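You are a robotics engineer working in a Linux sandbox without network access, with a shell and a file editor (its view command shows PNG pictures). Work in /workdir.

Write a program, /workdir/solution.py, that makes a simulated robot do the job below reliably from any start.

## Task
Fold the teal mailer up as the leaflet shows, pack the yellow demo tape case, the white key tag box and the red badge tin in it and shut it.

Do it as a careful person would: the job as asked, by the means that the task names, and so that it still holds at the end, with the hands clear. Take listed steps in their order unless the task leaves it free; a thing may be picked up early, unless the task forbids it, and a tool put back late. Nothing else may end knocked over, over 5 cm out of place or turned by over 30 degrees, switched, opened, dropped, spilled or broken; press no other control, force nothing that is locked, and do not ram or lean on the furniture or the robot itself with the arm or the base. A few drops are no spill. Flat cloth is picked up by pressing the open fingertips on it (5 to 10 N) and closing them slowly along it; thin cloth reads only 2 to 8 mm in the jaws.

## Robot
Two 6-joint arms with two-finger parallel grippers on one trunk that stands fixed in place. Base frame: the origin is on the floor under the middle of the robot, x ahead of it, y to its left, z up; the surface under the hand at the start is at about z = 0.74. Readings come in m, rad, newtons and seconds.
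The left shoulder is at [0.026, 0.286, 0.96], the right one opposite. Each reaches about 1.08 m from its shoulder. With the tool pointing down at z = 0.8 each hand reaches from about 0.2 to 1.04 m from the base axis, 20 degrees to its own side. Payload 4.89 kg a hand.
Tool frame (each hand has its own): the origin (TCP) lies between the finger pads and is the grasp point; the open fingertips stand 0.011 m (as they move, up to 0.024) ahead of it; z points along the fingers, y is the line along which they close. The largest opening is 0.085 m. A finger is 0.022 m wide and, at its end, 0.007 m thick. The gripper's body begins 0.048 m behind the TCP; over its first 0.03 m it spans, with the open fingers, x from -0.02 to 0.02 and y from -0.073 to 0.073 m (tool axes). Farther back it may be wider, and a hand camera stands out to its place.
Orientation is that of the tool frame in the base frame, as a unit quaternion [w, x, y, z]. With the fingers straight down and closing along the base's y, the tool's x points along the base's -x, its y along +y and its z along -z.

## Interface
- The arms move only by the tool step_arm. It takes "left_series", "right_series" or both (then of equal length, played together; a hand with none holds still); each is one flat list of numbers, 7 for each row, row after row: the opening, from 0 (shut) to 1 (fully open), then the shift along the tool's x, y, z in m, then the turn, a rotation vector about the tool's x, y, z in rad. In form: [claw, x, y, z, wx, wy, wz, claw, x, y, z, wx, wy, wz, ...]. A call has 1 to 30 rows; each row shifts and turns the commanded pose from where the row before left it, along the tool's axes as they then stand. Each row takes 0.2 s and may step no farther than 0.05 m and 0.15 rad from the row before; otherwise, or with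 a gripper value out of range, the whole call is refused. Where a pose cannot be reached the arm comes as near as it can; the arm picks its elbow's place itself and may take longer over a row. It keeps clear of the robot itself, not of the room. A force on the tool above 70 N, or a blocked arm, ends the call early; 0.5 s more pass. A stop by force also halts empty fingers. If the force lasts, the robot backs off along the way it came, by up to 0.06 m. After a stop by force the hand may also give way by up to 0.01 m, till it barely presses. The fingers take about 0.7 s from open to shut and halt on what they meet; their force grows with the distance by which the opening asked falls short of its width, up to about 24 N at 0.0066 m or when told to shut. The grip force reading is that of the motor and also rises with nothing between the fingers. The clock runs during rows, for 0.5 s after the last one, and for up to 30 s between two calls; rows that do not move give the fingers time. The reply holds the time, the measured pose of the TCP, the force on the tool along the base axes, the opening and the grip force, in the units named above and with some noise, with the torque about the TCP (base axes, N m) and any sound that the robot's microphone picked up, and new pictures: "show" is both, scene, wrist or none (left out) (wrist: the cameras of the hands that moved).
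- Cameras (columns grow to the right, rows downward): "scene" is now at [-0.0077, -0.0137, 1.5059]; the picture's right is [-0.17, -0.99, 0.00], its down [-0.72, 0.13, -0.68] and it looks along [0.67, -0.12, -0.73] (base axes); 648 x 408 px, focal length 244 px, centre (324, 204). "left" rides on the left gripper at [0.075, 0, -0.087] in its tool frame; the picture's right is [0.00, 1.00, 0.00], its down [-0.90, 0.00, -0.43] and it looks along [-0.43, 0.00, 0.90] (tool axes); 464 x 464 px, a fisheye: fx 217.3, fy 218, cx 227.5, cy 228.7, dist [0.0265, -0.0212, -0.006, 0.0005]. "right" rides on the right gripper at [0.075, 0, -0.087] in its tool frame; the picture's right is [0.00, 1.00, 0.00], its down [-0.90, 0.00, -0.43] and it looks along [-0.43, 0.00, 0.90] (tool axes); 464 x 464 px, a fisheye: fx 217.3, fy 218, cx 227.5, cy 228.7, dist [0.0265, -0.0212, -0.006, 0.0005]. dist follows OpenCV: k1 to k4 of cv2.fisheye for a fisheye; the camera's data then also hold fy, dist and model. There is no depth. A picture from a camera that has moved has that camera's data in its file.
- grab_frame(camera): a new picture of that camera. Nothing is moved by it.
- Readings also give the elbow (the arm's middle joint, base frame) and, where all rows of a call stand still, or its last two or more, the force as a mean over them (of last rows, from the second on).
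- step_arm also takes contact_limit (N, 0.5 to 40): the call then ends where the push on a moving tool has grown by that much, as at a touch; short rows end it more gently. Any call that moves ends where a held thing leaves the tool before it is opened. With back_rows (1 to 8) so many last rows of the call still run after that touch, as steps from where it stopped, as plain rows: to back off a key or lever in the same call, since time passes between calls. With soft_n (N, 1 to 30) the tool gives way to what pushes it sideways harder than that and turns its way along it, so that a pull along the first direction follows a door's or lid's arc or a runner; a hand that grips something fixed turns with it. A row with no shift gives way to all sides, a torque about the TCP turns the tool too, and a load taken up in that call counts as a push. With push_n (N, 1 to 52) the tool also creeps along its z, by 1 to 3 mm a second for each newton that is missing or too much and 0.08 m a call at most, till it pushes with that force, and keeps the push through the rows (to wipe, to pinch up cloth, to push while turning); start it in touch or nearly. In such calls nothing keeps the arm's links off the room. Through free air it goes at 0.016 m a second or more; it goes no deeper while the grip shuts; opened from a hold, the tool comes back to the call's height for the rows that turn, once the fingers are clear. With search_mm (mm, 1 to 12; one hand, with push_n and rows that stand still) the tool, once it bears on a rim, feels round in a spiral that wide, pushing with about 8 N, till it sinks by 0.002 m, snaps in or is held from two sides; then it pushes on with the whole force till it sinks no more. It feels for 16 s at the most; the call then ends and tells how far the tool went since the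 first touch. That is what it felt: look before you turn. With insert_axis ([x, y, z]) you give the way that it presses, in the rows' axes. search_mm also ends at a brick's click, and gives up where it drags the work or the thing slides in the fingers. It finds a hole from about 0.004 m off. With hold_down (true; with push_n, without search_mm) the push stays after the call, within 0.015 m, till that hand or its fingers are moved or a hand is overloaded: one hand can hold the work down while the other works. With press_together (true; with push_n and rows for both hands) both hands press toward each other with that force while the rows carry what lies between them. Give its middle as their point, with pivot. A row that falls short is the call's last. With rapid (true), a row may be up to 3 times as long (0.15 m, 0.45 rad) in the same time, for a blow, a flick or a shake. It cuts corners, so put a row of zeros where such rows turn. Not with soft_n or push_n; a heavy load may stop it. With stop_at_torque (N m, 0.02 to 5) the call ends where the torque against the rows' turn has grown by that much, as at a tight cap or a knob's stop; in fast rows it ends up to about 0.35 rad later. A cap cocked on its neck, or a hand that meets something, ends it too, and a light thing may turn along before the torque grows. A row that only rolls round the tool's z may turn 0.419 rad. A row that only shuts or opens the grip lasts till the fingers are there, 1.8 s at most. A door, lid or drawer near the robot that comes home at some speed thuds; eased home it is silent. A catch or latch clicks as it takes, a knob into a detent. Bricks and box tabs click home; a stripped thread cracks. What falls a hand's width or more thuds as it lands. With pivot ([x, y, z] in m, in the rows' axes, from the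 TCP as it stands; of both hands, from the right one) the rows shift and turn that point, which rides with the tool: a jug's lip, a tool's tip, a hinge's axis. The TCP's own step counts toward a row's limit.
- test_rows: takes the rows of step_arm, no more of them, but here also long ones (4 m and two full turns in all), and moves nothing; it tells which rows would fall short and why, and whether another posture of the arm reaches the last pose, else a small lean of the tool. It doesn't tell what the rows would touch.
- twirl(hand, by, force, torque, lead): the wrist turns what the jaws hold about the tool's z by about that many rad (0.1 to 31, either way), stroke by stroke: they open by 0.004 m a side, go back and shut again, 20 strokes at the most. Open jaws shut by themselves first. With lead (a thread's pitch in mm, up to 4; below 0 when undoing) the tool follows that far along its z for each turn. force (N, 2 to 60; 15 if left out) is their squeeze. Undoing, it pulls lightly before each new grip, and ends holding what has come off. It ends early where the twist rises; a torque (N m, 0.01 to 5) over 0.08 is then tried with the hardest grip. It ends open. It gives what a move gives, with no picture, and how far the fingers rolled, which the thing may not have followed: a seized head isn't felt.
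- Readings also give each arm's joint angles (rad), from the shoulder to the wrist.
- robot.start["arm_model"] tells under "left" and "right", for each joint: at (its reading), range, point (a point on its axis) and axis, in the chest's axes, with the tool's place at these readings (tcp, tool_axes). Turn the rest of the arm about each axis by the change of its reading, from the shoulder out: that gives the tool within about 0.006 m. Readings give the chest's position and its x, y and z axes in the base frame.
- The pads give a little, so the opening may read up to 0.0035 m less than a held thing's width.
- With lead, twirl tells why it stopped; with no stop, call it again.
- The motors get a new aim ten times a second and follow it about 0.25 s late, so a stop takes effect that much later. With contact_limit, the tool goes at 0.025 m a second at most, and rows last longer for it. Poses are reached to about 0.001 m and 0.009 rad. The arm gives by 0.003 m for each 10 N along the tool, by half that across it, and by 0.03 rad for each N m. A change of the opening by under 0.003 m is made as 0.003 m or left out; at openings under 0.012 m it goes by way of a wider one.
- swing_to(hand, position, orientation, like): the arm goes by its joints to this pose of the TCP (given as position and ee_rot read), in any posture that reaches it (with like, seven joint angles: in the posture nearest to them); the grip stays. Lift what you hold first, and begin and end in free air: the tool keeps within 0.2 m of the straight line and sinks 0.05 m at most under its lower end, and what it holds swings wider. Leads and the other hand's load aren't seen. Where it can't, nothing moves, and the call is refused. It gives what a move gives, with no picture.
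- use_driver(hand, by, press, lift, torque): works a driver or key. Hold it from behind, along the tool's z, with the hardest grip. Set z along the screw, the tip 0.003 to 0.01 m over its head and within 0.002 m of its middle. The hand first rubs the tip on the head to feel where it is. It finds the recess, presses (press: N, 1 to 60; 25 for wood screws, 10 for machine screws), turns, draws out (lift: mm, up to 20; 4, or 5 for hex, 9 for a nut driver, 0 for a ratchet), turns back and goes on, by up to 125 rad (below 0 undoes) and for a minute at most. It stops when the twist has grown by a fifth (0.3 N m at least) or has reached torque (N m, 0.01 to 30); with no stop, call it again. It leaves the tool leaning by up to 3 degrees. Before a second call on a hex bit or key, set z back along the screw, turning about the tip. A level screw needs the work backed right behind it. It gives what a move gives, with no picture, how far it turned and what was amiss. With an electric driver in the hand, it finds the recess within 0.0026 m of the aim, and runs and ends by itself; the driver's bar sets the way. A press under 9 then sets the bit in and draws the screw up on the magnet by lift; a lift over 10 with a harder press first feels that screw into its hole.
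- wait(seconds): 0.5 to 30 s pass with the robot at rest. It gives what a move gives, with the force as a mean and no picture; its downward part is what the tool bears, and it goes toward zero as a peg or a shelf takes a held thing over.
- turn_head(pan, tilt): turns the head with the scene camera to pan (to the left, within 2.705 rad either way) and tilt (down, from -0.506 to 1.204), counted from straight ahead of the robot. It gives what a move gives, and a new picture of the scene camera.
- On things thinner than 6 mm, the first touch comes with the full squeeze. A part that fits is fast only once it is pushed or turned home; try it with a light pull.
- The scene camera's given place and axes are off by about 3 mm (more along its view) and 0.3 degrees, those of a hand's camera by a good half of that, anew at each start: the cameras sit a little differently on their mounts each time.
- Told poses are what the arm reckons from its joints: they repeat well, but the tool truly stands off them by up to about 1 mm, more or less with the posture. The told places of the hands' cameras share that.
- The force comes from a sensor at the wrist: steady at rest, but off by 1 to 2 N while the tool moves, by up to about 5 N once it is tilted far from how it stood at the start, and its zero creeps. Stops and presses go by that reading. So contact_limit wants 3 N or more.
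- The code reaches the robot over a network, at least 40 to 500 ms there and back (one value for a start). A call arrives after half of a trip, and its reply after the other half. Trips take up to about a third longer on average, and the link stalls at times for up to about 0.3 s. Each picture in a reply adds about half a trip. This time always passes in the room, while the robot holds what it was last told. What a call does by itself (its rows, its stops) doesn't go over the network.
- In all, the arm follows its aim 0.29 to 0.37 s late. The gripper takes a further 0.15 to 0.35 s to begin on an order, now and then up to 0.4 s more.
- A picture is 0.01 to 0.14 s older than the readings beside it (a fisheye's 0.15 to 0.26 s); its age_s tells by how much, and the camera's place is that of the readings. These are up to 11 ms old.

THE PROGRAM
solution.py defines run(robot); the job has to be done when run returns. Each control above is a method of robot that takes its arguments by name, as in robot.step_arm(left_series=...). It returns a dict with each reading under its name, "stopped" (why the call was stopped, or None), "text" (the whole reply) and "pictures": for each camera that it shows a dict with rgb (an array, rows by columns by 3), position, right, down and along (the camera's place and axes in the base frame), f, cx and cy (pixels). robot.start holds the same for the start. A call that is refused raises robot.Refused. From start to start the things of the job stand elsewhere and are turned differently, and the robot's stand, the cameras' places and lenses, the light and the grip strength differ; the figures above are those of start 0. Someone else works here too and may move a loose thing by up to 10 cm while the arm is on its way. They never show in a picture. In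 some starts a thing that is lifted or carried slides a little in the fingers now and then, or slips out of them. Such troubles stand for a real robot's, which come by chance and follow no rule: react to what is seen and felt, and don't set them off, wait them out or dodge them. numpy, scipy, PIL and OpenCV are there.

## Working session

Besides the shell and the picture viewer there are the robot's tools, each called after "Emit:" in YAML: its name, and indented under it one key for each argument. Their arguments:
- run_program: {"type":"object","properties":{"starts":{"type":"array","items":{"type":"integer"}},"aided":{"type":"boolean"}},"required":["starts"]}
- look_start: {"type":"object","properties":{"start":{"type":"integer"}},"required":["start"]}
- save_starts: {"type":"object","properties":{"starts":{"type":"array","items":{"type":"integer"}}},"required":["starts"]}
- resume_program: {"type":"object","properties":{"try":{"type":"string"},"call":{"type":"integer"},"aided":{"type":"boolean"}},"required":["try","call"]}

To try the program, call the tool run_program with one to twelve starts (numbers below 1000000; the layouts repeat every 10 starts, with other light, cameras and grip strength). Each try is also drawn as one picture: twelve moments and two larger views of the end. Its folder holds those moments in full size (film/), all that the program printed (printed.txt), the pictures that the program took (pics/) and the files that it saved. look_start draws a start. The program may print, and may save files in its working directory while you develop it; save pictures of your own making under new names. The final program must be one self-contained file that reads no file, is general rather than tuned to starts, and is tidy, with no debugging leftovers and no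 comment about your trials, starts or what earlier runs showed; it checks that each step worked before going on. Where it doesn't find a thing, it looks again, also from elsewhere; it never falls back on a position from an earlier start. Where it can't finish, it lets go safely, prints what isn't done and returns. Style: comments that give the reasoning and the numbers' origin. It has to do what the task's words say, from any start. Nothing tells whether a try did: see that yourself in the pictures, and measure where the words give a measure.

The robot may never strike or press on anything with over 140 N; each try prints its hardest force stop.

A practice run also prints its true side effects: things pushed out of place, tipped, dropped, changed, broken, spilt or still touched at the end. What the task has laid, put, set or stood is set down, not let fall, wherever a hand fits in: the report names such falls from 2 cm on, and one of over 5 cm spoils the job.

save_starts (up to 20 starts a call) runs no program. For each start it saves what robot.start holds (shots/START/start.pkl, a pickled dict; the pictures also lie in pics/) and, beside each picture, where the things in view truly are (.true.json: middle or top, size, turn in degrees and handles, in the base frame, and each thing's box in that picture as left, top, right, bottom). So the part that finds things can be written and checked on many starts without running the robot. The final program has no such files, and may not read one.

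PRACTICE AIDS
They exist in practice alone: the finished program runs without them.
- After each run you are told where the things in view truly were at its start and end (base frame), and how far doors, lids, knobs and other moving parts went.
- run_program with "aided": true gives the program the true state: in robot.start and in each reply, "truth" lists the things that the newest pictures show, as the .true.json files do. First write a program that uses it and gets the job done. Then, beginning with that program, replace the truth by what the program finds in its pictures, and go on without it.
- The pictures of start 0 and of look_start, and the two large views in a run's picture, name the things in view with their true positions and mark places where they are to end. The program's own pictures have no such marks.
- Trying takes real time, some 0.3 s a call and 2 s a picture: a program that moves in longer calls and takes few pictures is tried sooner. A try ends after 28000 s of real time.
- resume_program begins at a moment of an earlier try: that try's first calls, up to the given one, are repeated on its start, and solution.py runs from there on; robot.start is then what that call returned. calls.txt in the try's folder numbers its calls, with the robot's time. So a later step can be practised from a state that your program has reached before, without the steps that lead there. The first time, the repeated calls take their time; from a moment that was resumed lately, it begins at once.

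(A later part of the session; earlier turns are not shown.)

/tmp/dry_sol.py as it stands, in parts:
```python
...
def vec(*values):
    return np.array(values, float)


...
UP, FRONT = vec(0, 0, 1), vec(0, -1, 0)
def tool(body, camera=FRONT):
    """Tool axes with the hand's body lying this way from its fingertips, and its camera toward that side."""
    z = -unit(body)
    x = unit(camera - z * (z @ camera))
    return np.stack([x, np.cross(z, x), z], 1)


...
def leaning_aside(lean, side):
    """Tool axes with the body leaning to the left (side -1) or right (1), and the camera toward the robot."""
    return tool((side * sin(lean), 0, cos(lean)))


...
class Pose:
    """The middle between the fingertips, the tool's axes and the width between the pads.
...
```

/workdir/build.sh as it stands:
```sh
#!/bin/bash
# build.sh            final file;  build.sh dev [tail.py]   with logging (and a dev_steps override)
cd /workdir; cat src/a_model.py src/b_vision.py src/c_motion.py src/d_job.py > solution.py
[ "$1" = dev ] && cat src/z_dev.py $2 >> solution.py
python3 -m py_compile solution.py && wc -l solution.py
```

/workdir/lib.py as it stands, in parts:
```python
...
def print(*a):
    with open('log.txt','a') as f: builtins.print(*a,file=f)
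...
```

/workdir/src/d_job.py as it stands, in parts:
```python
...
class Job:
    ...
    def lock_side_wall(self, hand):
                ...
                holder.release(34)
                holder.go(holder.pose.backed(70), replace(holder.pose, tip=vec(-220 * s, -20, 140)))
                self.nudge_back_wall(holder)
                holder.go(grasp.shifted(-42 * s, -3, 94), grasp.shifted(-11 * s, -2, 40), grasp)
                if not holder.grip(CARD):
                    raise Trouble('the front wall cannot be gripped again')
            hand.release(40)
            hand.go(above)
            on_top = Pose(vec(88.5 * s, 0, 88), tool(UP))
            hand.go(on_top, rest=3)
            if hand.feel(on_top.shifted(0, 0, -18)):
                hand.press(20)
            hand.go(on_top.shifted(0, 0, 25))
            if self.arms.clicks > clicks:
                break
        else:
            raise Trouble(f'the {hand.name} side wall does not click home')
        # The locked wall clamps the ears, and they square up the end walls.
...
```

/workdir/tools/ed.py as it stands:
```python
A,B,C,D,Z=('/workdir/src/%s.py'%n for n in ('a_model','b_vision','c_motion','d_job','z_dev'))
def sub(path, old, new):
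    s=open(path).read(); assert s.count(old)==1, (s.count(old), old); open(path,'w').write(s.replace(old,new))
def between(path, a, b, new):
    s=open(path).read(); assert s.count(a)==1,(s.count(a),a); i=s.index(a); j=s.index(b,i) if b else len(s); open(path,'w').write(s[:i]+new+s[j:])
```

```bash
cd /workdir && for s in 30 31 33 34 35; do echo "--- $s"; grep -E "^  S|EXC|~ truth|left the tool|heard" runs/048_start$s/log.txt | cut -c1-330; done
```

```text
--- 30
     ~ truth teal mailer [ 670. -254.  741.] -> [ 590. -269.  742.] -90.0 tilt 0
  S Bwall 86, Fwall 87, LBear -13, LFear -11, RBear -13, RFear -11 []
  S Bwall 81, Fwall 90, LBear 87, LFear 88, RBear 85, RFear 87 []
     ~ truth teal mailer [ 592. -267.  742.] -> [ 569. -268.  742.] -90.0 tilt 0
#133 t333 l [-89.2   0.9  19.5] F [-0.2  0.   0.4] gap 11.9 stopped in row 15 (left hand): the held thing left the tool
#149 t368 l [-88.4  -0.4  74.7] F [-0.6  0.2  1.3] heard: click, click ; stopped in row 9 (left hand): TOUCH
  S Bwall 90, Fwall 90, LBear 90, LFear 90, Lin 95, Lout 90, Ltop 85, RBear 85, RFear 86 []
#176 t422 r [89.6 -0.2 19.7] F [-1.5 -1.3 -0.5] gap 10.9 stopped in row 15 (right hand): the held thing left the tool
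#183 t434 r [88.6 -0.1 74.7] F [0.4 0.4 0.1] heard: click, click ; stopped in row 9 (right hand): TOUCH
  S Bwall 90, Fwall 90, LBear 90, LFear 90, Lin 95, Lout 90, Ltop 85, RBear 90, RFear 90, Rin 92, Rout 90, Rtop 88 [('case', [-345.0, 272.0, 43.0], 0, 0), ('box', [-381.0, 80.0, 17.0], 63, 0), ('tin', [-345.0, 192.0, 18.0], 0, 0)]
     ~ truth teal mailer [ 568. -270.  742.] -> [ 685. -200.  742.] -90.0 tilt 0
     ~ truth yellow demo tape case [840.  75. 784.] -> [840.  75. 823.] -90.0 tilt 0
     ~ truth yellow demo tape case [840.  75. 823.] -> [672.  76. 874.] -90.0 tilt 1
     ~ truth yellow demo tape case [673.  76. 874.] -> [ 657. -201.  871.] -90.0 tilt 1
     ~ truth yellow demo tape case [ 657. -201.  872.] -> [ 657. -201.  859.] -90.0 tilt 0
     ~ truth yellow demo tape case [ 657. -201.  859.] -> [ 657. -201.  786.] -90.0 tilt 0
  S Bwall 90, Fwall 90, LBear 90, LFear 90, Lin 95, Lout 90, Ltop 85, RBear 90, RFear 90, Rin 92, Rout 90, Rtop 88 [('case', [-0.0, -27.0, 37.0], 0, 0), ('box', [-311.0, -37.0, 17.0], 63, 0), ('tin', [-275.0, 75.0, 18.0], 0, 0)]
     ~ truth white key tag box [649. 111. 758.] -> [649. 111. 798.] -26.0 tilt 1
     ~ truth white key tag box [649. 111. 798.] -> [673. 110. 849.] -93.0 tilt 0
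     ~ truth white key tag box [673. 110. 849.] -> [ 680. -200.  849.] -93.0 tilt 0
     ~ truth white key tag box [ 680. -200.  849.] -> [ 700. -200.  837.] -93.0 tilt 0
     ~ truth white key tag box [ 700. -200.  837.] -> [ 705. -200.  763.] -93.0 tilt 0
  S Bwall 90, Fwall 90, LBear 90, LFear 90, Lin 95, Lout 90, Ltop 85, RBear 90, RFear 90, Rin 92, Rout 90, Rtop 88 [('case', [-0.0, -27.0, 37.0], 0, 0), ('box', [0.0, 20.0, 11.0], -3, 0), ('tin', [-275.0, 75.0, 18.0], 0, 0)]
     ~ truth red badge tin [760.  74. 758.] -> [760.  74. 797.] -90.0 tilt 0
     ~ truth red badge tin [760.  74. 797.] -> [673.  75. 848.] -90.0 tilt 0
     ~ truth red badge tin [673.  75. 848.] -> [ 680. -201.  849.] -90.0 tilt 0
     ~ truth red badge tin [ 680. -201.  849.] -> [ 700. -200.  837.] -90.0 tilt 0
     ~ truth red badge tin [ 700. -200.  837.] -> [ 705. -201.  781.] -90.0 tilt 0
     ~ truth red badge tin [ 705. -201.  781.] -> [ 705. -201.  769.] -90.0 tilt 0
  S Bwall 90, Fwall 90, LBear 90, LFear 90, Lin 95, Lout 90, Ltop 85, RBear 90, RFear 90, Rin 92, Rout 90, Rtop 88 [('case', [-0.0, -27.0, 37.0], 0, 0), ('box', [0.0, 20.0, 11.0], -3, 0), ('tin', [1.0, 20.0, 29.0], 0, 0)]
  S Bwall 89, Fwall 90, LBear 90, LFear 90, Lin 96, Lwing 89, Lout 90, Ltop 83, RBear 90, RFear 90, Rin 93, Rwing 90, Rout 90, Rtop 86, flap 42 [('case', [1.0, -28.0, 37.0], -1, 0), ('box', [2.0, 20.0, 11.0], -3, 0), ('tin', [2.0, 20.0, 29.0], 0, 0)]
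  S Bwall 91, Fwall 89, LBear 90, LFear 90, Lin 96, Lwing 89, Lout 90, Ltop 83, lid 89, RBear 90, RFear 90, Rin 93, Rwing 90, Rout 90, Rtop 86, flap 91 [('case', [1.0, -28.0, 38.0], -1, 0), ('box', [2.0, 20.0, 11.0], -3, 0), ('tin', [2.0, 20.0, 29.0], 0, 0)]
--- 31
     ~ truth teal mailer [ 788. -257.  741.] -> [ 706. -284.  741.] -87.0 tilt 0
     ~ truth teal mailer [ 706. -284.  742.] -> [ 639. -279.  742.] -90.0 tilt 0
  S Bwall 88, Fwall 86, LBear -17, LFear -8, RBear -17, RFear -8 []
  S Bwall 81, Fwall 90, LBear 86, LFear 88, RBear 85, RFear 84 []
     ~ truth teal mailer [ 642. -278.  742.] -> [ 618. -275.  742.] -90.0 tilt 0
#141 t355 l [-70.   -0.7  38.2] F [0.4 0.5 1.9] gap 57.0 stopped in row 5 (left hand): the held thing left the tool
#144 t360 l [-80.8  -0.1  16.9] F [-0.9  0.2  1.5] gap 33.6 stopped in row 8 (left hand): the held thing left the tool
#161 t401 l [-87.9  -0.3  75. ] F [0.4 0.6 1.8] heard: click, click ; stopped in row 9 (left hand): TOUCH
  S Bwall 89, Fwall 90, LBear 90, LFear 90, Lin 94, Lout 90, Ltop 86, RBear 85, RFear 84 []
#188 t458 r [91.4 -1.6 19.8] F [-2.3  0.1  0.5] gap 10.9 stopped in row 15 (right hand): the held thing left the tool
#195 t470 r [88.4  0.4 74.6] F [-0.   0.6  0.2] heard: click, click ; stopped in row 9 (right hand): TOUCH
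  S Bwall 89, Fwall 90, LBear 90, LFear 90, Lin 94, Lout 90, Ltop 85, RBear 90, RFear 90, Rin 92, Rout 90, Rtop 88 [('case', [-363.0, 267.0, 43.0], 1, 0), ('box', [-314.0, 85.0, 17.0], 150, 0), ('tin', [-361.0, 187.0, 18.0], 1, 0)]
     ~ truth teal mailer [ 617. -283.  742.] -> [ 685. -201.  742.] -91.0 tilt 0
     ~ truth yellow demo tape case [890.  75. 784.] -> [890.  75. 823.] -90.0 tilt 0
     ~ truth yellow demo tape case [890.  75. 823.] -> [672.  77. 875.] -91.0 tilt 1
     ~ truth yellow demo tape case [672.  77. 874.] -> [ 655. -202.  872.] -91.0 tilt 0
     ~ truth yellow demo tape case [ 655. -202.  861.] -> [ 655. -203.  788.] -91.0 tilt 0
  S Bwall 89, Fwall 90, LBear 90, LFear 90, Lin 94, Lout 90, Ltop 85, RBear 90, RFear 90, Rin 92, Rout 90, Rtop 88 [('case', [2.0, -30.0, 37.0], 0, 0), ('box', [-230.0, 18.0, 17.0], 150, 0), ('tin', [-278.0, 120.0, 18.0], 1, 0)]
     ~ truth white key tag box [706.  28. 758.] -> [706.  28. 798.] 59.0 tilt 0
     ~ truth white key tag box [706.  28. 798.] -> [672.  37. 848.] 90.0 tilt 0
     ~ truth white key tag box [672.  37. 848.] -> [ 679. -203.  848.] 90.0 tilt 0
     ~ truth white key tag box [ 679. -203.  848.] -> [ 700. -204.  835.] 90.0 tilt 0
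     ~ truth white key tag box [ 700. -204.  835.] -> [ 705. -204.  762.] 90.0 tilt 0
  S Bwall 89, Fwall 90, LBear 90, LFear 90, Lin 94, Lout 90, Ltop 85, RBear 90, RFear 90, Rin 92, Rout 90, Rtop 88 [('case', [2.0, -30.0, 37.0], 0, 0), ('box', [3.0, 19.0, 11.0], 181, 0), ('tin', [-278.0, 120.0, 18.0], 1, 0)]
     ~ truth red badge tin [810.  74. 759.] -> [810.  74. 799.] -90.0 tilt 0
     ~ truth red badge tin [810.  74. 799.] -> [673.  75. 849.] -90.0 tilt 0
     ~ truth red badge tin [673.  75. 849.] -> [ 682. -202.  850.] -90.0 tilt 0
     ~ truth red badge tin [ 682. -202.  850.] -> [ 702. -202.  837.] -90.0 tilt 0
     ~ truth red badge tin [ 702. -202.  837.] -> [ 706. -202.  781.] -90.0 tilt 0
     ~ truth red badge tin [ 706. -202.  781.] -> [ 706. -202.  769.] -90.0 tilt 0
  S Bwall 89, Fwall 90, LBear 90, LFear 90, Lin 94, Lout 90, Ltop 85, RBear 90, RFear 90, Rin 92, Rout 90, Rtop 88 [('case', [2.0, -30.0, 37.0], 0, 0), ('box', [3.0, 19.0, 11.0], 181, 0), ('tin', [1.0, 21.0, 29.0], 1, 0)]
  S Bwall 90, Fwall 90, LBear 90, LFear 90, Lin 95, Lwing 89, Lout 90, Ltop 85, RBear 90, RFear 90, Rin 92, Rwing 89, Rout 90, Rtop 87, flap 41 [('case', [1.0, -30.0, 37.0], 0, 0), ('box', [2.0, 20.0, 11.0], 181, 0), ('tin', [1.0, 22.0, 29.0], 1, 0)]
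#375 t801 r [  0.6 -25.8  89.2] F [1.  0.7 0.2] gap 51.8 stopped in row 7 (right hand): the held thing left the tool
  S Bwall 91, Fwall 89, LBear 90, LFear 90, Lin 95, Lwing 89, Lout 90, Ltop 84, lid 89, RBear 90, RFear 90, Rin 92, Rwing 89, Rout 90, Rtop 87, flap 91 [('case', [-0.0, -31.0, 38.0], -1, 0), ('box', [2.0, 19.0, 11.0], 180, 0), ('tin', [0.0, 21.0, 29.0], 0, 0)]
--- 33
     ~ truth teal mailer [ 672. -256.  741.] -> [ 522. -245.  742.] -90.0 tilt 0
     ~ truth teal mailer [ 522. -245.  742.] -> [ 492. -230.  741.] -90.0 tilt 0
  S Bwall 88, Fwall 88, LBear -15, LFear -12, RBear -15, RFear -12 []
  S Bwall 81, Fwall 90, LBear 88, LFear 88, RBear 88, RFear 86 []
     ~ truth teal mailer [ 491. -229.  742.] -> [ 472. -226.  742.] -90.0 tilt 0
#148 t430 l [-88.    0.7  74.7] F [-0.1  0.6  1.4] heard: click, click ; stopped in row 9 (left hand): TOUCH
  S Bwall 89, Fwall 90, LBear 90, LFear 90, Lin 92, Lout 90, Ltop 87, RBear 88, RFear 86 []
#175 t496 r [89.5  0.3 19.9] F [-0.9 -0.1  0.2] gap 12.2 stopped in row 15 (right hand): the held thing left the tool
#182 t510 r [88.8  0.  74.9] F [0.1 0.8 1.4] heard: click, click ; stopped in row 9 (right hand): TOUCH
  S Bwall 89, Fwall 90, LBear 90, LFear 90, Lin 92, Lout 90, Ltop 87, RBear 90, RFear 90, Rin 93, Rout 90, Rtop 87 [('case', [-349.0, 261.0, 43.0], 1, 0), ('box', [-391.0, 82.0, 17.0], 76, 0), ('tin', [-348.0, 181.0, 18.0], 1, 0)]
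     ~ truth teal mailer [ 472. -226.  742.] -> [ 685. -199.  742.] -90.0 tilt 0
     ~ truth yellow demo tape case [730. 124. 784.] -> [730. 124. 824.] -89.0 tilt 0
     ~ truth yellow demo tape case [730. 124. 824.] -> [670. 122. 875.] -89.0 tilt 0
     ~ truth yellow demo tape case [670. 122. 874.] -> [ 660. -200.  873.] -89.0 tilt 1
     ~ truth yellow demo tape case [ 660. -200.  873.] -> [ 660. -200.  861.] -89.0 tilt 1
     ~ truth yellow demo tape case [ 660. -200.  861.] -> [ 659. -200.  788.] -89.0 tilt 1
  S Bwall 89, Fwall 91, LBear 90, LFear 90, Lin 92, Lout 90, Ltop 87, RBear 90, RFear 90, Rin 93, Rout 90, Rtop 87 [('case', [1.0, -27.0, 37.0], 1, 0), ('box', [-363.0, -132.0, 17.0], 76, 0), ('tin', [-320.0, -33.0, 18.0], 1, 0)]
     ~ truth white key tag box [556. 164. 757.] -> [555. 164. 797.] -14.0 tilt 0
     ~ truth white key tag box [555. 164. 797.] -> [673. 163. 847.] -91.0 tilt 0
     ~ truth white key tag box [673. 163. 847.] -> [ 686. -199.  848.] -91.0 tilt 0
     ~ truth white key tag box [ 686. -198.  847.] -> [ 706. -199.  835.] -91.0 tilt 0
     ~ truth white key tag box [ 706. -199.  835.] -> [ 711. -198.  762.] -91.0 tilt 0
  S Bwall 89, Fwall 91, LBear 90, LFear 90, Lin 92, Lout 90, Ltop 87, RBear 90, RFear 90, Rin 93, Rout 90, Rtop 87 [('case', [1.0, -27.0, 37.0], 1, 0), ('box', [0.0, 24.0, 11.0], -1, 0), ('tin', [-320.0, -35.0, 18.0], 1, 0)]
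     ~ truth red badge tin [653. 120. 758.] -> [652. 121. 798.] -89.0 tilt 0
     ~ truth red badge tin [652. 121. 798.] -> [672. 121. 848.] -89.0 tilt 0
     ~ truth red badge tin [672. 121. 848.] -> [ 685. -199.  849.] -89.0 tilt 0
     ~ truth red badge tin [ 686. -199.  849.] -> [ 706. -199.  837.] -89.0 tilt 0
     ~ truth red badge tin [ 706. -199.  837.] -> [ 710. -199.  781.] -89.0 tilt 0
     ~ truth red badge tin [ 710. -199.  781.] -> [ 710. -200.  769.] -89.0 tilt 0
  S Bwall 89, Fwall 91, LBear 90, LFear 90, Lin 92, Lout 90, Ltop 87, RBear 90, RFear 90, Rin 93, Rout 90, Rtop 87 [('case', [1.0, -27.0, 37.0], 1, 0), ('box', [0.0, 24.0, 11.0], -1, 0), ('tin', [1.0, 22.0, 29.0], 1, 0)]
  S Bwall 90, Fwall 90, LBear 90, LFear 90, Lin 94, Lwing 90, Lout 90, Ltop 86, RBear 90, RFear 90, Rin 93, Rwing 90, Rout 90, Rtop 86, flap 40 [('case', [1.0, -27.0, 37.0], 0, 0), ('box', [0.0, 23.0, 11.0], -2, 0), ('tin', [1.0, 22.0, 29.0], 1, 0)]
#362 t903 r [  0.7 -28.5  85.8] F [-1.5  2.2  3.3] gap 48.3 stopped in row 9 (right hand): the held thing left the tool
  S Bwall 91, Fwall 90, LBear 90, LFear 90, Lin 94, Lwing 90, Lout 90, Ltop 86, lid 89, RBear 90, RFear 90, Rin 93, Rwing 90, Rout 90, Rtop 86, flap 91 [('case', [1.0, -28.0, 38.0], 0, 0), ('box', [-1.0, 23.0, 11.0], -1, 0), ('tin', [1.0, 21.0, 29.0], 1, 0)]
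--- 34
     ~ truth teal mailer [ 774. -175.  741.] -> [ 681. -205.  742.] -108.0 tilt 0
     ~ truth teal mailer [ 681. -205.  742.] -> [ 673. -229.  742.] -94.0 tilt 0
     ~ truth teal mailer [ 673. -230.  742.] -> [ 641. -227.  742.] -90.0 tilt 0
  S Bwall 86, Fwall 85, LBear -13, LFear -7, RBear -13, RFear -7 []
  S Bwall 79, Fwall 89, LBear 86, LFear 86, RBear 90, RFear 84 []
     ~ truth teal mailer [ 649. -226.  742.] -> [ 621. -222.  742.] -90.0 tilt 0
#158 t355 l [-86.3   0.2  20.1] F [ 2.1  0.5 -1.2] gap 21.1 stopped in row 9 (left hand): the held thing left the tool
#174 t391 l [-87.2  -0.6  74.2] F [-0.3 -0.2  1.6] heard: click, click ; stopped in row 9 (left hand): TOUCH
  S Bwall 90, Fwall 90, LBear 90, LFear 90, Lin 95, Lout 90, Ltop 84, RBear 90, RFear 84 []
#201 t444 r [87.7 -0.7 19.8] F [-0.5 -0.2  0.5] gap 13.6 stopped in row 15 (right hand): the held thing left the tool
#203 t446 r [89.5 -0.2 19.2] F [-2.3 -0.4  0.8] gap 13.6 heard: click, click
  S Bwall 90, Fwall 90, LBear 90, LFear 90, Lin 95, Lout 90, Ltop 84, RBear 90, RFear 90, Rin 93, Rout 90, Rtop 86 [('case', [-348.0, 270.0, 43.0], 0, 0), ('box', [-303.0, 69.0, 17.0], -24, 0), ('tin', [-348.0, 190.0, 18.0], 0, 0)]
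     ~ truth teal mailer [ 620. -223.  742.] -> [ 687. -197.  742.] -90.0 tilt 0
     ~ truth yellow demo tape case [890. 125. 784.] -> [890. 125. 823.] -90.0 tilt 1
     ~ truth yellow demo tape case [890. 125. 823.] -> [669. 122. 875.] -89.0 tilt 1
     ~ truth yellow demo tape case [669. 121. 875.] -> [ 660. -200.  873.] -89.0 tilt 0
     ~ truth yellow demo tape case [ 660. -200.  873.] -> [ 660. -200.  861.] -89.0 tilt 0
     ~ truth yellow demo tape case [ 660. -200.  861.] -> [ 660. -201.  788.] -89.0 tilt 0
  S Bwall 90, Fwall 90, LBear 90, LFear 90, Lin 95, Lout 90, Ltop 84, RBear 90, RFear 90, Rin 93, Rout 90, Rtop 86 [('case', [3.0, -27.0, 37.0], 1, 0), ('box', [-277.0, 2.0, 17.0], -24, 0), ('tin', [-322.0, 123.0, 18.0], 0, 0)]
     ~ truth white key tag box [688.  79. 759.] -> [688.  79. 799.] -114.0 tilt 0
     ~ truth white key tag box [688.  79. 799.] -> [671.  79. 851.] -90.0 tilt 0
     ~ truth white key tag box [671.  79. 851.] -> [ 684. -200.  851.] -90.0 tilt 0
     ~ truth white key tag box [ 684. -200.  851.] -> [ 704. -199.  839.] -90.0 tilt 0
     ~ truth white key tag box [ 704. -199.  839.] -> [ 709. -199.  765.] -90.0 tilt 0
     ~ truth white key tag box [ 709. -199.  765.] -> [ 708. -199.  752.] -90.0 tilt 0
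  S Bwall 90, Fwall 90, LBear 90, LFear 90, Lin 95, Lout 90, Ltop 84, RBear 90, RFear 90, Rin 93, Rout 90, Rtop 86 [('case', [3.0, -27.0, 37.0], 1, 0), ('box', [2.0, 22.0, 11.0], 0, 0), ('tin', [-322.0, 123.0, 18.0], 0, 0)]
     ~ truth red badge tin [810. 125. 758.] -> [810. 126. 797.] -90.0 tilt 0
     ~ truth red badge tin [810. 126. 797.] -> [670. 123. 849.] -90.0 tilt 0
     ~ truth red badge tin [670. 122. 849.] -> [ 686. -200.  848.] -90.0 tilt 0
     ~ truth red badge tin [ 686. -200.  848.] -> [ 707. -199.  837.] -90.0 tilt 0
     ~ truth red badge tin [ 707. -199.  837.] -> [ 712. -199.  780.] -90.0 tilt 0
  S Bwall 90, Fwall 90, LBear 90, LFear 90, Lin 95, Lout 90, Ltop 84, RBear 90, RFear 90, Rin 93, Rout 90, Rtop 86 [('case', [3.0, -27.0, 37.0], 1, 0), ('box', [2.0, 22.0, 11.0], 0, 0), ('tin', [2.0, 24.0, 29.0], 0, 0)]
  S Bwall 90, Fwall 90, LBear 90, LFear 90, Lin 97, Lwing 89, Lout 90, Ltop 83, RBear 90, RFear 90, Rin 93, Rwing 90, Rout 90, Rtop 87, flap 41 [('case', [1.0, -28.0, 37.0], 0, 0), ('box', [2.0, 21.0, 11.0], 0, 0), ('tin', [2.0, 24.0, 29.0], 0, 0)]
#388 t756 r [  1.6 -26.4  88.3] F [-2.2 -1.   2.7] gap 50.5 stopped in row 9 (right hand): the held thing left the tool
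  S Bwall 91, Fwall 90, LBear 90, LFear 90, Lin 97, Lwing 89, Lout 90, Ltop 82, lid 89, RBear 90, RFear 90, Rin 93, Rwing 90, Rout 90, Rtop 87, flap 91 [('case', [2.0, -28.0, 38.0], 0, 0), ('box', [3.0, 22.0, 11.0], 0, 0), ('tin', [2.0, 24.0, 29.0], -1, 0)]
--- 35
     ~ truth teal mailer [ 738. -207.  741.] -> [ 637. -218.  742.] -90.0 tilt 0
  S Bwall 87, Fwall 86, LBear -14, LFear -8, RBear -14, RFear -8 []
  S Bwall 78, Fwall 90, LBear 87, LFear 86, RBear 90, RFear 85 []
     ~ truth teal mailer [ 638. -214.  742.] -> [ 616. -222.  742.] -90.0 tilt 0
#147 t353 l [-88.9   0.4  74.6] F [-0.1 -0.2  1.1] heard: click, click ; stopped in row 9 (left hand): TOUCH
  S Bwall 88, Fwall 90, LBear 90, LFear 90, Lin 94, Lout 90, Ltop 86, RBear 90, RFear 85 []
#174 t405 r [89.3 -1.7 21. ] F [ 0.1 -0.2 -0.3] gap 12.0 stopped in row 15 (right hand): the held thing left the tool
#181 t416 r [89.   0.3 74.9] F [-0.9 -1.   0.9] heard: click, click ; stopped in row 9 (right hand): TOUCH
  S Bwall 89, Fwall 90, LBear 90, LFear 90, Lin 94, Lout 90, Ltop 85, RBear 90, RFear 90, Rin 91, Rout 90, Rtop 89 [('case', [-340.0, 282.0, 43.0], -1, 0), ('box', [-352.0, 81.0, 17.0], 174, 0), ('tin', [-342.0, 202.0, 18.0], -1, 0)]
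     ~ truth teal mailer [ 614. -220.  742.] -> [ 686. -201.  742.] -89.0 tilt 0
     ~ truth yellow demo tape case [887. 125. 784.] -> [887. 125. 824.] -90.0 tilt 1
     ~ truth yellow demo tape case [887. 125. 824.] -> [664. 120. 876.] -89.0 tilt 1
     ~ truth yellow demo tape case [664. 120. 876.] -> [ 657. -204.  874.] -89.0 tilt 1
     ~ truth yellow demo tape case [ 657. -204.  874.] -> [ 656. -204.  862.] -89.0 tilt 1
     ~ truth yellow demo tape case [ 656. -204.  862.] -> [ 656. -204.  789.] -89.0 tilt 1
  S Bwall 89, Fwall 90, LBear 90, LFear 90, Lin 94, Lout 90, Ltop 85, RBear 90, RFear 90, Rin 91, Rout 90, Rtop 89 [('case', [2.0, -30.0, 37.0], 0, 0), ('box', [-334.0, 9.0, 17.0], 174, 0), ('tin', [-324.0, 130.0, 18.0], -1, 0)]
     ~ truth white key tag box [689. 129. 757.] -> [689. 129. 796.] 86.0 tilt 0
     ~ truth white key tag box [689. 129. 796.] -> [664. 129. 847.] 88.0 tilt 0
     ~ truth white key tag box [665. 129. 847.] -> [ 679. -202.  848.] 88.0 tilt 0
     ~ truth white key tag box [ 679. -202.  848.] -> [ 698. -201.  836.] 88.0 tilt 0
     ~ truth white key tag box [ 698. -201.  836.] -> [ 703. -202.  762.] 88.0 tilt 0
  S Bwall 89, Fwall 90, LBear 90, LFear 90, Lin 94, Lout 90, Ltop 85, RBear 90, RFear 90, Rin 91, Rout 90, Rtop 89 [('case', [2.0, -30.0, 37.0], 0, 0), ('box', [1.0, 17.0, 11.0], 177, 0), ('tin', [-324.0, 130.0, 18.0], -1, 0)]
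     ~ truth red badge tin [810. 124. 758.] -> [810. 124. 799.] -90.0 tilt 0
     ~ truth red badge tin [810. 124. 799.] -> [664. 121. 850.] -90.0 tilt 0
     ~ truth red badge tin [665. 121. 850.] -> [ 680. -202.  850.] -90.0 tilt 0
     ~ truth red badge tin [ 680. -202.  849.] -> [ 701. -202.  837.] -90.0 tilt 0
     ~ truth red badge tin [ 701. -202.  837.] -> [ 706. -202.  781.] -90.0 tilt 0
     ~ truth red badge tin [ 706. -202.  781.] -> [ 705. -202.  769.] -90.0 tilt 0
  S Bwall 89, Fwall 90, LBear 90, LFear 90, Lin 94, Lout 90, Ltop 85, RBear 90, RFear 90, Rin 91, Rout 90, Rtop 89 [('case', [2.0, -30.0, 37.0], 0, 0), ('box', [1.0, 17.0, 11.0], 177, 0), ('tin', [1.0, 19.0, 29.0], -1, 0)]
  S Bwall 90, Fwall 90, LBear 90, LFear 90, Lin 96, Lwing 89, Lout 90, Ltop 84, RBear 90, RFear 90, Rin 92, Rwing 88, Rout 90, Rtop 88, flap 40 [('case', [1.0, -29.0, 37.0], 1, 0), ('box', [1.0, 18.0, 11.0], 178, 0), ('tin', [1.0, 20.0, 29.0], -1, 0)]
#361 t713 r [  0.9 -30.   86.4] F [-1.1  1.4  1.3] gap 49.1 stopped in row 9 (right hand): the held thing left the tool
  S Bwall 91, Fwall 89, LBear 90, LFear 90, Lin 96, Lwing 89, Lout 90, Ltop 84, lid 89, RBear 90, RFear 90, Rin 92, Rwing 89, Rout 90, Rtop 88, flap 91 [('case', [2.0, -30.0, 38.0], 0, 0), ('box', [2.0, 17.0, 11.0], 178, 0), ('tin', [2.0, 19.0, 29.0], -1, 0)]
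```

```bash
cd /workdir && python3 - <<'EOF'
import json
L=[json.loads(l) for l in open('runs/048_start30/truth.txt')]
T=L[-1]['T']
for n in T:
    if 'inside' in n or 'case' in n or 'tin' in n or 'key' in n or n=='teal mailer' or 'lid' in n or 'top' in n: print({k:v for k,v in T[n].items() if k!='box'})
print(list(T))
EOF
ls runs/048_start30 runs/048_start30/film; grep -c . runs/048_start30/calls.txt
```

```text
{'name': 'teal mailer', 'centre': [0.695, -0.201, 0.741], 'size': [0.186, 0.118, 0.003], 'yaw': -90.0, 'tilt': 0, 'foot_top_z': [0.74, 0.743]}
{'name': 'yellow demo tape case', 'centre': [0.667, -0.202, 0.778], 'size': [0.109, 0.017, 0.069], 'yaw': -91.0, 'tilt': 0, 'foot_top_z': [0.743, 0.812]}
{'name': 'teal mailer inside', 'top': [0.699, -0.201, 0.743], 'size': [0.142, 0.091], 'yaw': -90.0}
{'name': 'white key tag box', 'centre': [0.715, -0.203, 0.751], 'size': [0.074, 0.04, 0.017], 'yaw': -93.0, 'tilt': 0, 'foot_top_z': [0.743, 0.76]}
{'name': 'red badge tin', 'centre': [0.715, -0.203, 0.769], 'size': [0.054, 0.054, 0.018], 'yaw': -90.0, 'tilt': 0, 'foot_top_z': [0.76, 0.778]}
{'name': 'teal mailer right wall top', 'centre': [0.695, -0.291, 0.813], 'moves': 'turns', 'axis': [-1.0, 0.0, 0.0], 'pivot': [0.695, -0.295, 0.812], 'now': 86.2, 'shut_open': [90.0, 0.0]}
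{'name': 'teal mailer left lid wing', 'centre': [0.696, -0.119, 0.787], 'handles': [[0.684, -0.118, 0.759]], 'moves': 'turns', 'axis': [-1.0, 0.0, 0.01], 'pivot': [0.698, -0.119, 0.813], 'now': 89.1, 'shut_open': [90.0, 0.0]}
{'name': 'teal mailer lid', 'centre': [0.696, -0.201, 0.813], 'moves': 'turns', 'axis': [0.0, -1.0, 0.0], 'pivot': [0.753, -0.202, 0.812], 'now': 88.6, 'shut_open': [90.0, 0.0]}
{'name': 'teal mailer left wall top', 'centre': [0.696, -0.111, 0.813], 'moves': 'turns', 'axis': [1.0, 0.0, 0.0], 'pivot': [0.696, -0.108, 0.812], 'now': 82.9, 'shut_open': [90.0, 0.0]}
{'name': 'teal mailer right lid wing', 'centre': [0.695, -0.283, 0.787], 'handles': [[0.683, -0.284, 0.759]], 'moves': 'turns', 'axis': [1.0, 0.0, -0.01], 'pivot': [0.697, -0.283, 0.813], 'now': 89.6, 'shut_open': [90.0, 0.0]}
['teal mailer', 'yellow demo tape case', 'teal mailer inside', 'white key tag box', 'red badge tin', 'green patch plug', 'red patch plug', 'order board', 'yellow patch plug', 'teal mailer right front ear', 'blue patch plug', 'teal mailer front wall', 'orange patch plug', 'teal mailer right outer wall', 'teal mailer right wall top', 'purple patch plug', 'teal mailer back wall', 'teal mailer left back ear', 'teal mailer left lid wing', 'teal mailer lid', 'teal mailer left outer wall', 'teal mailer left wall top', 'teal mailer right back ear', 'teal mailer left inner wall', 'teal mailer right inner wall', 'teal mailer right lid wing', 'teal mailer left front ear', 'teal mailer tuck flap', 'yellow patch lead']
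runs/048_start30:
calls.txt
film
film.png
log.txt
pics
printed.txt
solution.py
state.txt
truth.txt

runs/048_start30/film:
00_0s.png
01_35s.png
02_74s.png
03_103s.png
04_132s.png
05_173s.png
06_248s.png
07_317s.png
08_393s.png
09_484s.png
10_670s.png
11_785s.png
376
```

View /workdir/start0/pics/000_scene.png

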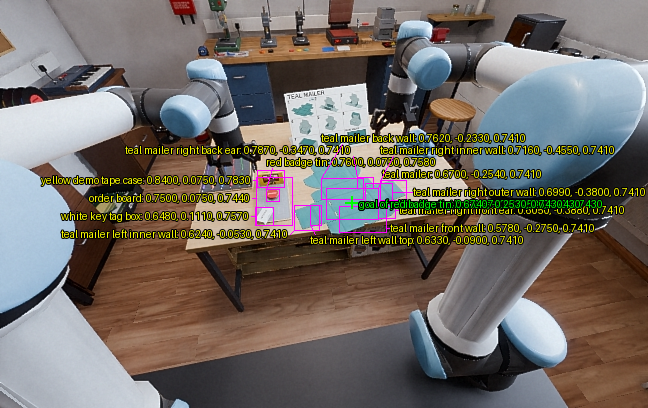

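```bash
cd /workdir && sed -n '/^#131 /,/^  S/p' runs/048_start30/log.txt | cut -c1-200; echo; grep -n "heard" runs/042_start2/log.txt | cut -c1-200; grep "^  S" runs/042_start2/log.txt | cut -c1-200; grep -B3 -A5 -m1 "heard" runs/042_start2/log.txt | cut -c1-200
```

```text
#131 t326 l [-68.4   0.6  38.5] F [0.6 0.5 2.1] gap 54.2 
#132 t328 l [-79.5   0.8  15.6] F [-0.1 -0.3  2.5] gap 32.9 
#133 t333 l [-89.2   0.9  19.5] F [-0.2  0.   0.4] gap 11.9 stopped in row 15 (left hand): the held thing left the tool
#135 t335 l [-89.5  -0.2  18.3] F [-0.  -0.3  0.3] gap 11.9 
#136 t337 l [-90.3  -0.1  18.7] F [-2.7  0.3  0. ] gap 9.1 
#137 t339 r [ 33.  -59.4  46.7] F [ 0.2 -0.8 -1.2] gap 33.9 
#138 t341 r [220.  -19.8 142.1] F [-0.2 -1.3 -0.6] gap 33.9 
#139 t345 r [119.2 150.5 142.5] F [ 0.8 -3.5 -1.4] 
#140 t347 r [119.3 100.4 143.4] F [ 0.6 -1.9 -1.7] 
#141 t351 r [119.4  59.4 142.8] F [ 0.4 -0.4 -1.7] 
#142 t353 r [119.4  80.1 142.6] F [ 0.6 -3.  -2.3] 
#143 t355 r [219.3   0.1 143.6] F [-0.2 -2.4 -1.7] 
#144 t358 r [ 32.9 -60.5  46.8] F [ 1.5 -1.8 -0.5] gap 42.0 
#145 t360 r [ 33.6 -59.5  46.6] F [ 1.1 -1.7 -0.1] gap 2.8 
#146 t362 l [-90.   -0.3  19.3] F [-0.2 -0.5 -0.2] gap 40.3 
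#147 t363 l [-89.6  -0.2  92. ] F [ 0.1 -0.2 -0.1] gap 40.3 
#148 t365 l [-88.7  -0.4  88. ] F [-0.3  0.2  0.5] 
#149 t368 l [-88.4  -0.4  74.7] F [-0.6  0.2  1.3] heard: click, click ; stopped in row 9 (left hand): TOUCH
#150 t370 l [-87.2  -0.3  73.1] F [-2.  -3.5 20.1] 
#151 t371 l [-88.4  -0.4  85.7] F [ 0.   0.2 -0.3] 
#152 t372 l [-88.9   0.2 112.6] F [-0.4  0.3  0.3] 
#153 t374 l [-214.2   59.8  160.8] F [-1.5  0.  -0.4] 
  V #155 mailer True match 0.97 seen err [ 2.3  1.7 -0.6  0.4] used [-0.7  0.8 -0.6  0. ] lid 3/1.3, Bwall 89/89.6 0.2s
  S Bwall 90, Fwall 90, LBear 90, LFear 90, Lin 95, Lout 90, Ltop 85, RBear 85, RFear 86 []

122:#143 t330 l [-90.    0.   19.2] F [-0.8  0.  -0.6] gap 12.1 heard: click, click
157:#184 t403 r [88.3 -0.1 74.9] F [-0.5  1.1  0.5] heard: click, click ; stopped in row 9 (right hand): TOUCH
  S Bwall 88, Fwall 88, LBear -17, LFear -14, RBear -17, RFear -14 []
  S Bwall 79, Fwall 90, LBear 86, LFear 88, RBear 85, RFear 86 []
  S Bwall 88, Fwall 90, LBear 90, LFear 90, Lin 87, Lout 90, Ltop 92, RBear 85, RFear 86 []
  S Bwall 89, Fwall 90, LBear 90, LFear 90, Lin 88, Lout 90, Ltop 92, RBear 90, RFear 90, Rin 89, Rout 90, Rtop 90 [('case', [-354.0, 265.0, 43.0], 0, 0), ('box', [-309.0, 81.0, 17.0], 268, 0), ('tin'
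  S Bwall 89, Fwall 90, LBear 90, LFear 90, Lin 88, Lout 90, Ltop 92, RBear 90, RFear 90, Rin 89, Rout 90, Rtop 90 [('case', [-0.0, -22.0, 37.0], 0, 0), ('box', [-279.0, -124.0, 17.0], 268, 0), ('tin'
  S Bwall 89, Fwall 90, LBear 90, LFear 90, Lin 88, Lout 90, Ltop 92, RBear 90, RFear 90, Rin 89, Rout 90, Rtop 90 [('case', [1.0, -22.0, 37.0], 0, 0), ('box', [2.0, 20.0, 11.0], -1, 0), ('tin', [-324
  S Bwall 89, Fwall 90, LBear 90, LFear 90, Lin 88, Lout 90, Ltop 92, RBear 90, RFear 90, Rin 89, Rout 90, Rtop 90 [('case', [-0.0, -22.0, 37.0], 0, 0), ('box', [2.0, 19.0, 11.0], -1, 0), ('tin', [-1.
#139 t322 l [-69.1  -0.4  37.5] F [0.6 0.3 1.7] gap 56.4 
#140 t324 l [-81.1  -0.8  13.6] F [ 0.3 -0.3  1.1] gap 32.9 
#141 t328 l [-90.2  -1.   17.6] F [-0.5  0.3 -0.8] gap 21.7 stopped in row 15 (left hand): the held thing left the tool
#143 t330 l [-90.    0.   19.2] F [-0.8  0.  -0.6] gap 12.1 heard: click, click
#144 t332 l [-90.6   0.2  18.9] F [-3.1  0.3 -0.3] gap 9.6 
#145 t334 l [-90.3   0.3  19.3] F [-0.6  0.5 -0.7] gap 40.3 
#146 t335 l [-89.8  -0.   92.2] F [-0.1  0.2 -0.8] gap 40.3 
#147 t336 l [-88.7   0.3  88.2] F [-0.9  0.2 -0.3] 
#148 t339 l [-88.5   0.7  74.4] F [-0.9  0.   0.1] stopped in row 9 (left hand): TOUCH
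```

```bash
cd /workdir && sed -n '1,/== fold up/p' runs/048_start33/log.txt | cut -c1-190; for s in 30 31 33 34 35; do echo "--- $s"; grep -E "^  V" runs/048_start$s/log.txt | grep -E "False|search|refine" | cut -c1-150 | sed 's/yellow demo tape//; s/white key tag//; s/red badge//'; done
```

```text
== find the mailer, the table edge and the order board
#1 t2 l [-180.   749.7  279.6] F [-0.7 -0.4 -0.1] gap 85.1 | r [179.9 749.2 280. ] F [-0.1  0.   0.6] gap 85.1 
  V #4 blank True match 0.95 seen err [2.4 0.1 0.  0.4] used [2.4 0.1 0.  0.4]  0.4s
  V #4 search yellow demo tape case 0.58 err [-1.3 -1.9  0.5  8. ] (109, 17, 69) tilt 0 0.2s
  V #4 search white key tag box 1.10 err [-1.4 -1.6  0.5  0. ] (74, 40, 17) tilt 0 1.7s
  V #4 search red badge tin 0.48 err [-3.3 -1.4  0.  -0. ] (54, 54, 18) tilt 0 0.1s
  V survey edge [453.4   0.3 740. ] -90.0 board [643.2 121.9 740. ] -88 true [643. 121. 744.] work [ 491.5 -226.6  740. ]
== draw the blank to the table edge
#5 t12 l [-162.2   79.1  110.6] F [-0.3 -0.9 -0.1] | r [160.4  79.4 110.1] F [-0.3 -0.1  0.3] 
  V #8 blank True match 0.97 seen err [ 1.4 -0.4  0.   0.4] used [ 1.4 -0.4  0.   0.4]  0.3s
#9 t18 l [-160.7   78.7   20.4] F [-0.1 -1.5  0.6] | r [161.6  79.   19.9] F [-0.5 -0.2  0.8] 
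#10 t22 l [-161.1   78.7    0.2] F [-0.4 -1.5  0.9] stopped in row 13 (left hand): TOUCH
#11 t26 r [161.8  79.1  -0.4] F [0.2 0.4 0.9] stopped in row 13 (right hand): TOUCH
  V #14 stayed True match 0.96 seen err [ 0.4  0.1 -0.4  0.4] used [ 1.4 -0.4 -0.4  0.4]  0.1s
     ~ truth teal mailer [ 672. -256.  741.] -> [ 522. -245.  742.] -90.0 tilt 0
#15 t36 l [-138.6 -126.2    1. ] F [-0.7 -0.3  0.4] | r [155.7 -32.3   0.1] F [0.8 2.  3.6] 
     ~ truth teal mailer [ 522. -245.  742.] -> [ 492. -230.  741.] -90.0 tilt 0
#16 t39 l [-143.2 -158.9    0.9] F [-0.9 -0.8  0. ] | r [150.8 -65.4  -0.1] F [0.9 2.4 3.8] 
#17 t41 l [-159.2   76.5  110.1] F [-0.4 -0.8  0.7] | r [159.   76.6 109.8] F [-0.3  0.   0.1] 
  V #20 blank True match 0.97 seen err [ 0.  -1.1 -0.4  0.3] used [ 0.  -1.1 -0.4  0.3]  0.3s
== fold up the back and front walls
--- 30
  V #4 search  case 0.98 err [-2.5 -0.5  0.5  1.1] (109, 17, 69) tilt 0 0.2s
  V #4 search  box 1.08 err [ 0.2 -1.   0.5  1. ] (74, 40, 17) tilt 0 1.7s
  V #4 search  tin 0.98 err [-1.3 -0.3  0.  -0. ] (54, 54, 18) tilt 0 0.1s
  V #204 search  case 0.95 err [-1.   0.3  0.5 -0.4] (109, 17, 69) tilt 0 0.3s
  V #211 refine  case 0.99 err [-0.3  0.3  0.5  0. ] (109, 17, 69) tilt 0 0.1s
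  V #236 search  box 1.16 err [-0.3 -1.9  0.5  0. ] (74, 40, 17) tilt 0 3.2s
  V #243 refine  box 1.09 err [ 0.6 -1.2  0.5  4. ] (74, 40, 17) tilt 0 0.4s
  V #268 search  tin 0.99 err [-1.3 -0.3  0.  -0. ] (54, 54, 18) tilt 0 0.1s
  V #275 refine  tin 0.99 err [-0.9 -0.2  0.  -0. ] (54, 54, 18) tilt 0 0.1s
--- 31
  V #4 search  case 0.98 err [-3.9 -2.3  0.5  1.5] (109, 17, 69) tilt 0 0.2s
  V #4 search  box 0.98 err [-2.  -2.5  0.5  1. ] (74, 40, 17) tilt 0 1.7s
  V #4 search  tin 0.97 err [-1.7 -2.7  0.   0. ] (54, 54, 18) tilt 0 0.1s
  V #216 search  case 0.96 err [-2.4 -0.8  0.5  0. ] (109, 17, 69) tilt 0 0.3s
  V #223 refine  case 0.99 err [-0.9  0.3  0.5  0.8] (109, 17, 69) tilt 0 0.1s
  V #248 search  box 1.10 err [-1.8 -3.1  0.5  5. ] (74, 40, 17) tilt 0 3.0s
  V #255 refine  box 1.15 err [-2.4 -0.4  0.5 -1. ] (74, 40, 17) tilt 0 0.4s
  V #280 search  tin 0.99 err [-2.8 -2.8  0.  -0. ] (54, 54, 18) tilt 0 0.1s
  V #287 refine  tin 0.99 err [-2.5 -1.7  0.  -0. ] (54, 54, 18) tilt 0 0.2s
--- 33
  V #4 search  case 0.58 err [-1.3 -1.9  0.5  8. ] (109, 17, 69) tilt 0 0.2s
  V #4 search  box 1.10 err [-1.4 -1.6  0.5  0. ] (74, 40, 17) tilt 0 1.7s
  V #4 search  tin 0.48 err [-3.3 -1.4  0.  -0. ] (54, 54, 18) tilt 0 0.1s
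  V #203 search  case 0.99 err [-2.8 -1.1  0.5 -1. ] (109, 17, 69) tilt 0 0.3s
  V #210 refine  case 0.99 err [-1.3  0.1  0.5 -0.2] (109, 17, 69) tilt 0 0.2s
  V #235 search  box 1.12 err [-2.  -2.   0.5  0. ] (74, 40, 17) tilt 0 3.0s
  V #242 refine  box 1.17 err [-0.2 -3.4  0.5  2. ] (74, 40, 17) tilt 0 0.4s
  V #267 search  tin 0.99 err [-2.2 -1.   0.  -0. ] (54, 54, 18) tilt 0 0.1s
  V #274 refine  tin 0.99 err [-2.2 -1.   0.  -0. ] (54, 54, 18) tilt 0 0.0s
--- 34
  V #4 search  case 0.75 err [ 23.    0.6 -25.5   1.1] (109, 69, 17) tilt 0 0.2s
  V #4 search  box 0.95 err [-1.  -0.8  0.5  3. ] (74, 40, 17) tilt 0 1.7s
  V #4 search  tin 0.97 err [-0.9 -0.5  0.  -0. ] (54, 54, 18) tilt 0 0.1s
  V #229 search  case 0.91 err [-1.  -1.7  0.5  0.4] (109, 17, 69) tilt 0 0.3s
  V #236 refine  case 0.99 err [-1.  -1.3  0.5  0. ] (109, 17, 69) tilt 0 0.1s
  V #261 search  box 1.13 err [-2.3 -3.5  0.5  3. ] (74, 40, 17) tilt 0 2.9s
  V #268 refine  box 0.99 err [-1.6 -0.5  0.5  1. ] (74, 40, 17) tilt 0 0.4s
  V #293 search  tin 0.99 err [-1.7 -0.6  0.   0. ] (54, 54, 18) tilt 0 0.1s
  V #300 refine  tin 0.99 err [-1.7 -0.6  0.   0. ] (54, 54, 18) tilt 0 0.1s
--- 35
  V #4 search  case 0.98 err [ 0.1 -2.5  0.5 -0.4] (109, 17, 69) tilt 0 0.2s
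  V #4 search  box 0.99 err [-2.  -3.2  0.5  0. ] (74, 40, 17) tilt 0 1.6s
  V #4 search  tin 0.98 err [-0.6 -3.2  0.  -0. ] (54, 54, 18) tilt 0 0.1s
  V #202 search  case 0.97 err [ 0.5 -0.2  0.5  0. ] (109, 17, 69) tilt 0 0.3s
  V #209 refine  case 0.99 err [-1.4  0.1  0.5  0. ] (109, 17, 69) tilt 0 0.2s
  V #234 search  box 1.15 err [-0.4 -2.5  0.5 -1. ] (74, 40, 17) tilt 0 3.3s
  V #241 refine  box 1.12 err [ 0.6 -4.   0.5  4. ] (74, 40, 17) tilt 0 0.4s
  V #266 search  tin 0.98 err [-1.3 -0.3  0.  -0. ] (54, 54, 18) tilt 0 0.1s
  V #273 refine  tin 0.99 err [ 0.4 -1.8  0.  -0. ] (54, 54, 18) tilt 0 0.1s
```

```bash
cd /workdir && cat > /tmp/e1.py <<'EOF'
exec(open('tools/ed.py').read())
sub(D, """            on_top = Pose(vec(88.5 * s, 0, 88), tool(UP))
""", """            # Leaning inward, the fingertips bear on the inner wall, whose tabs have to go down.
            on_top = Pose(vec(88.5 * s, 0, 88), leaning_aside(8, -s))
""")
EOF
python3 /tmp/e1.py
./build.sh dev
```

```text
1619 solution.py
```

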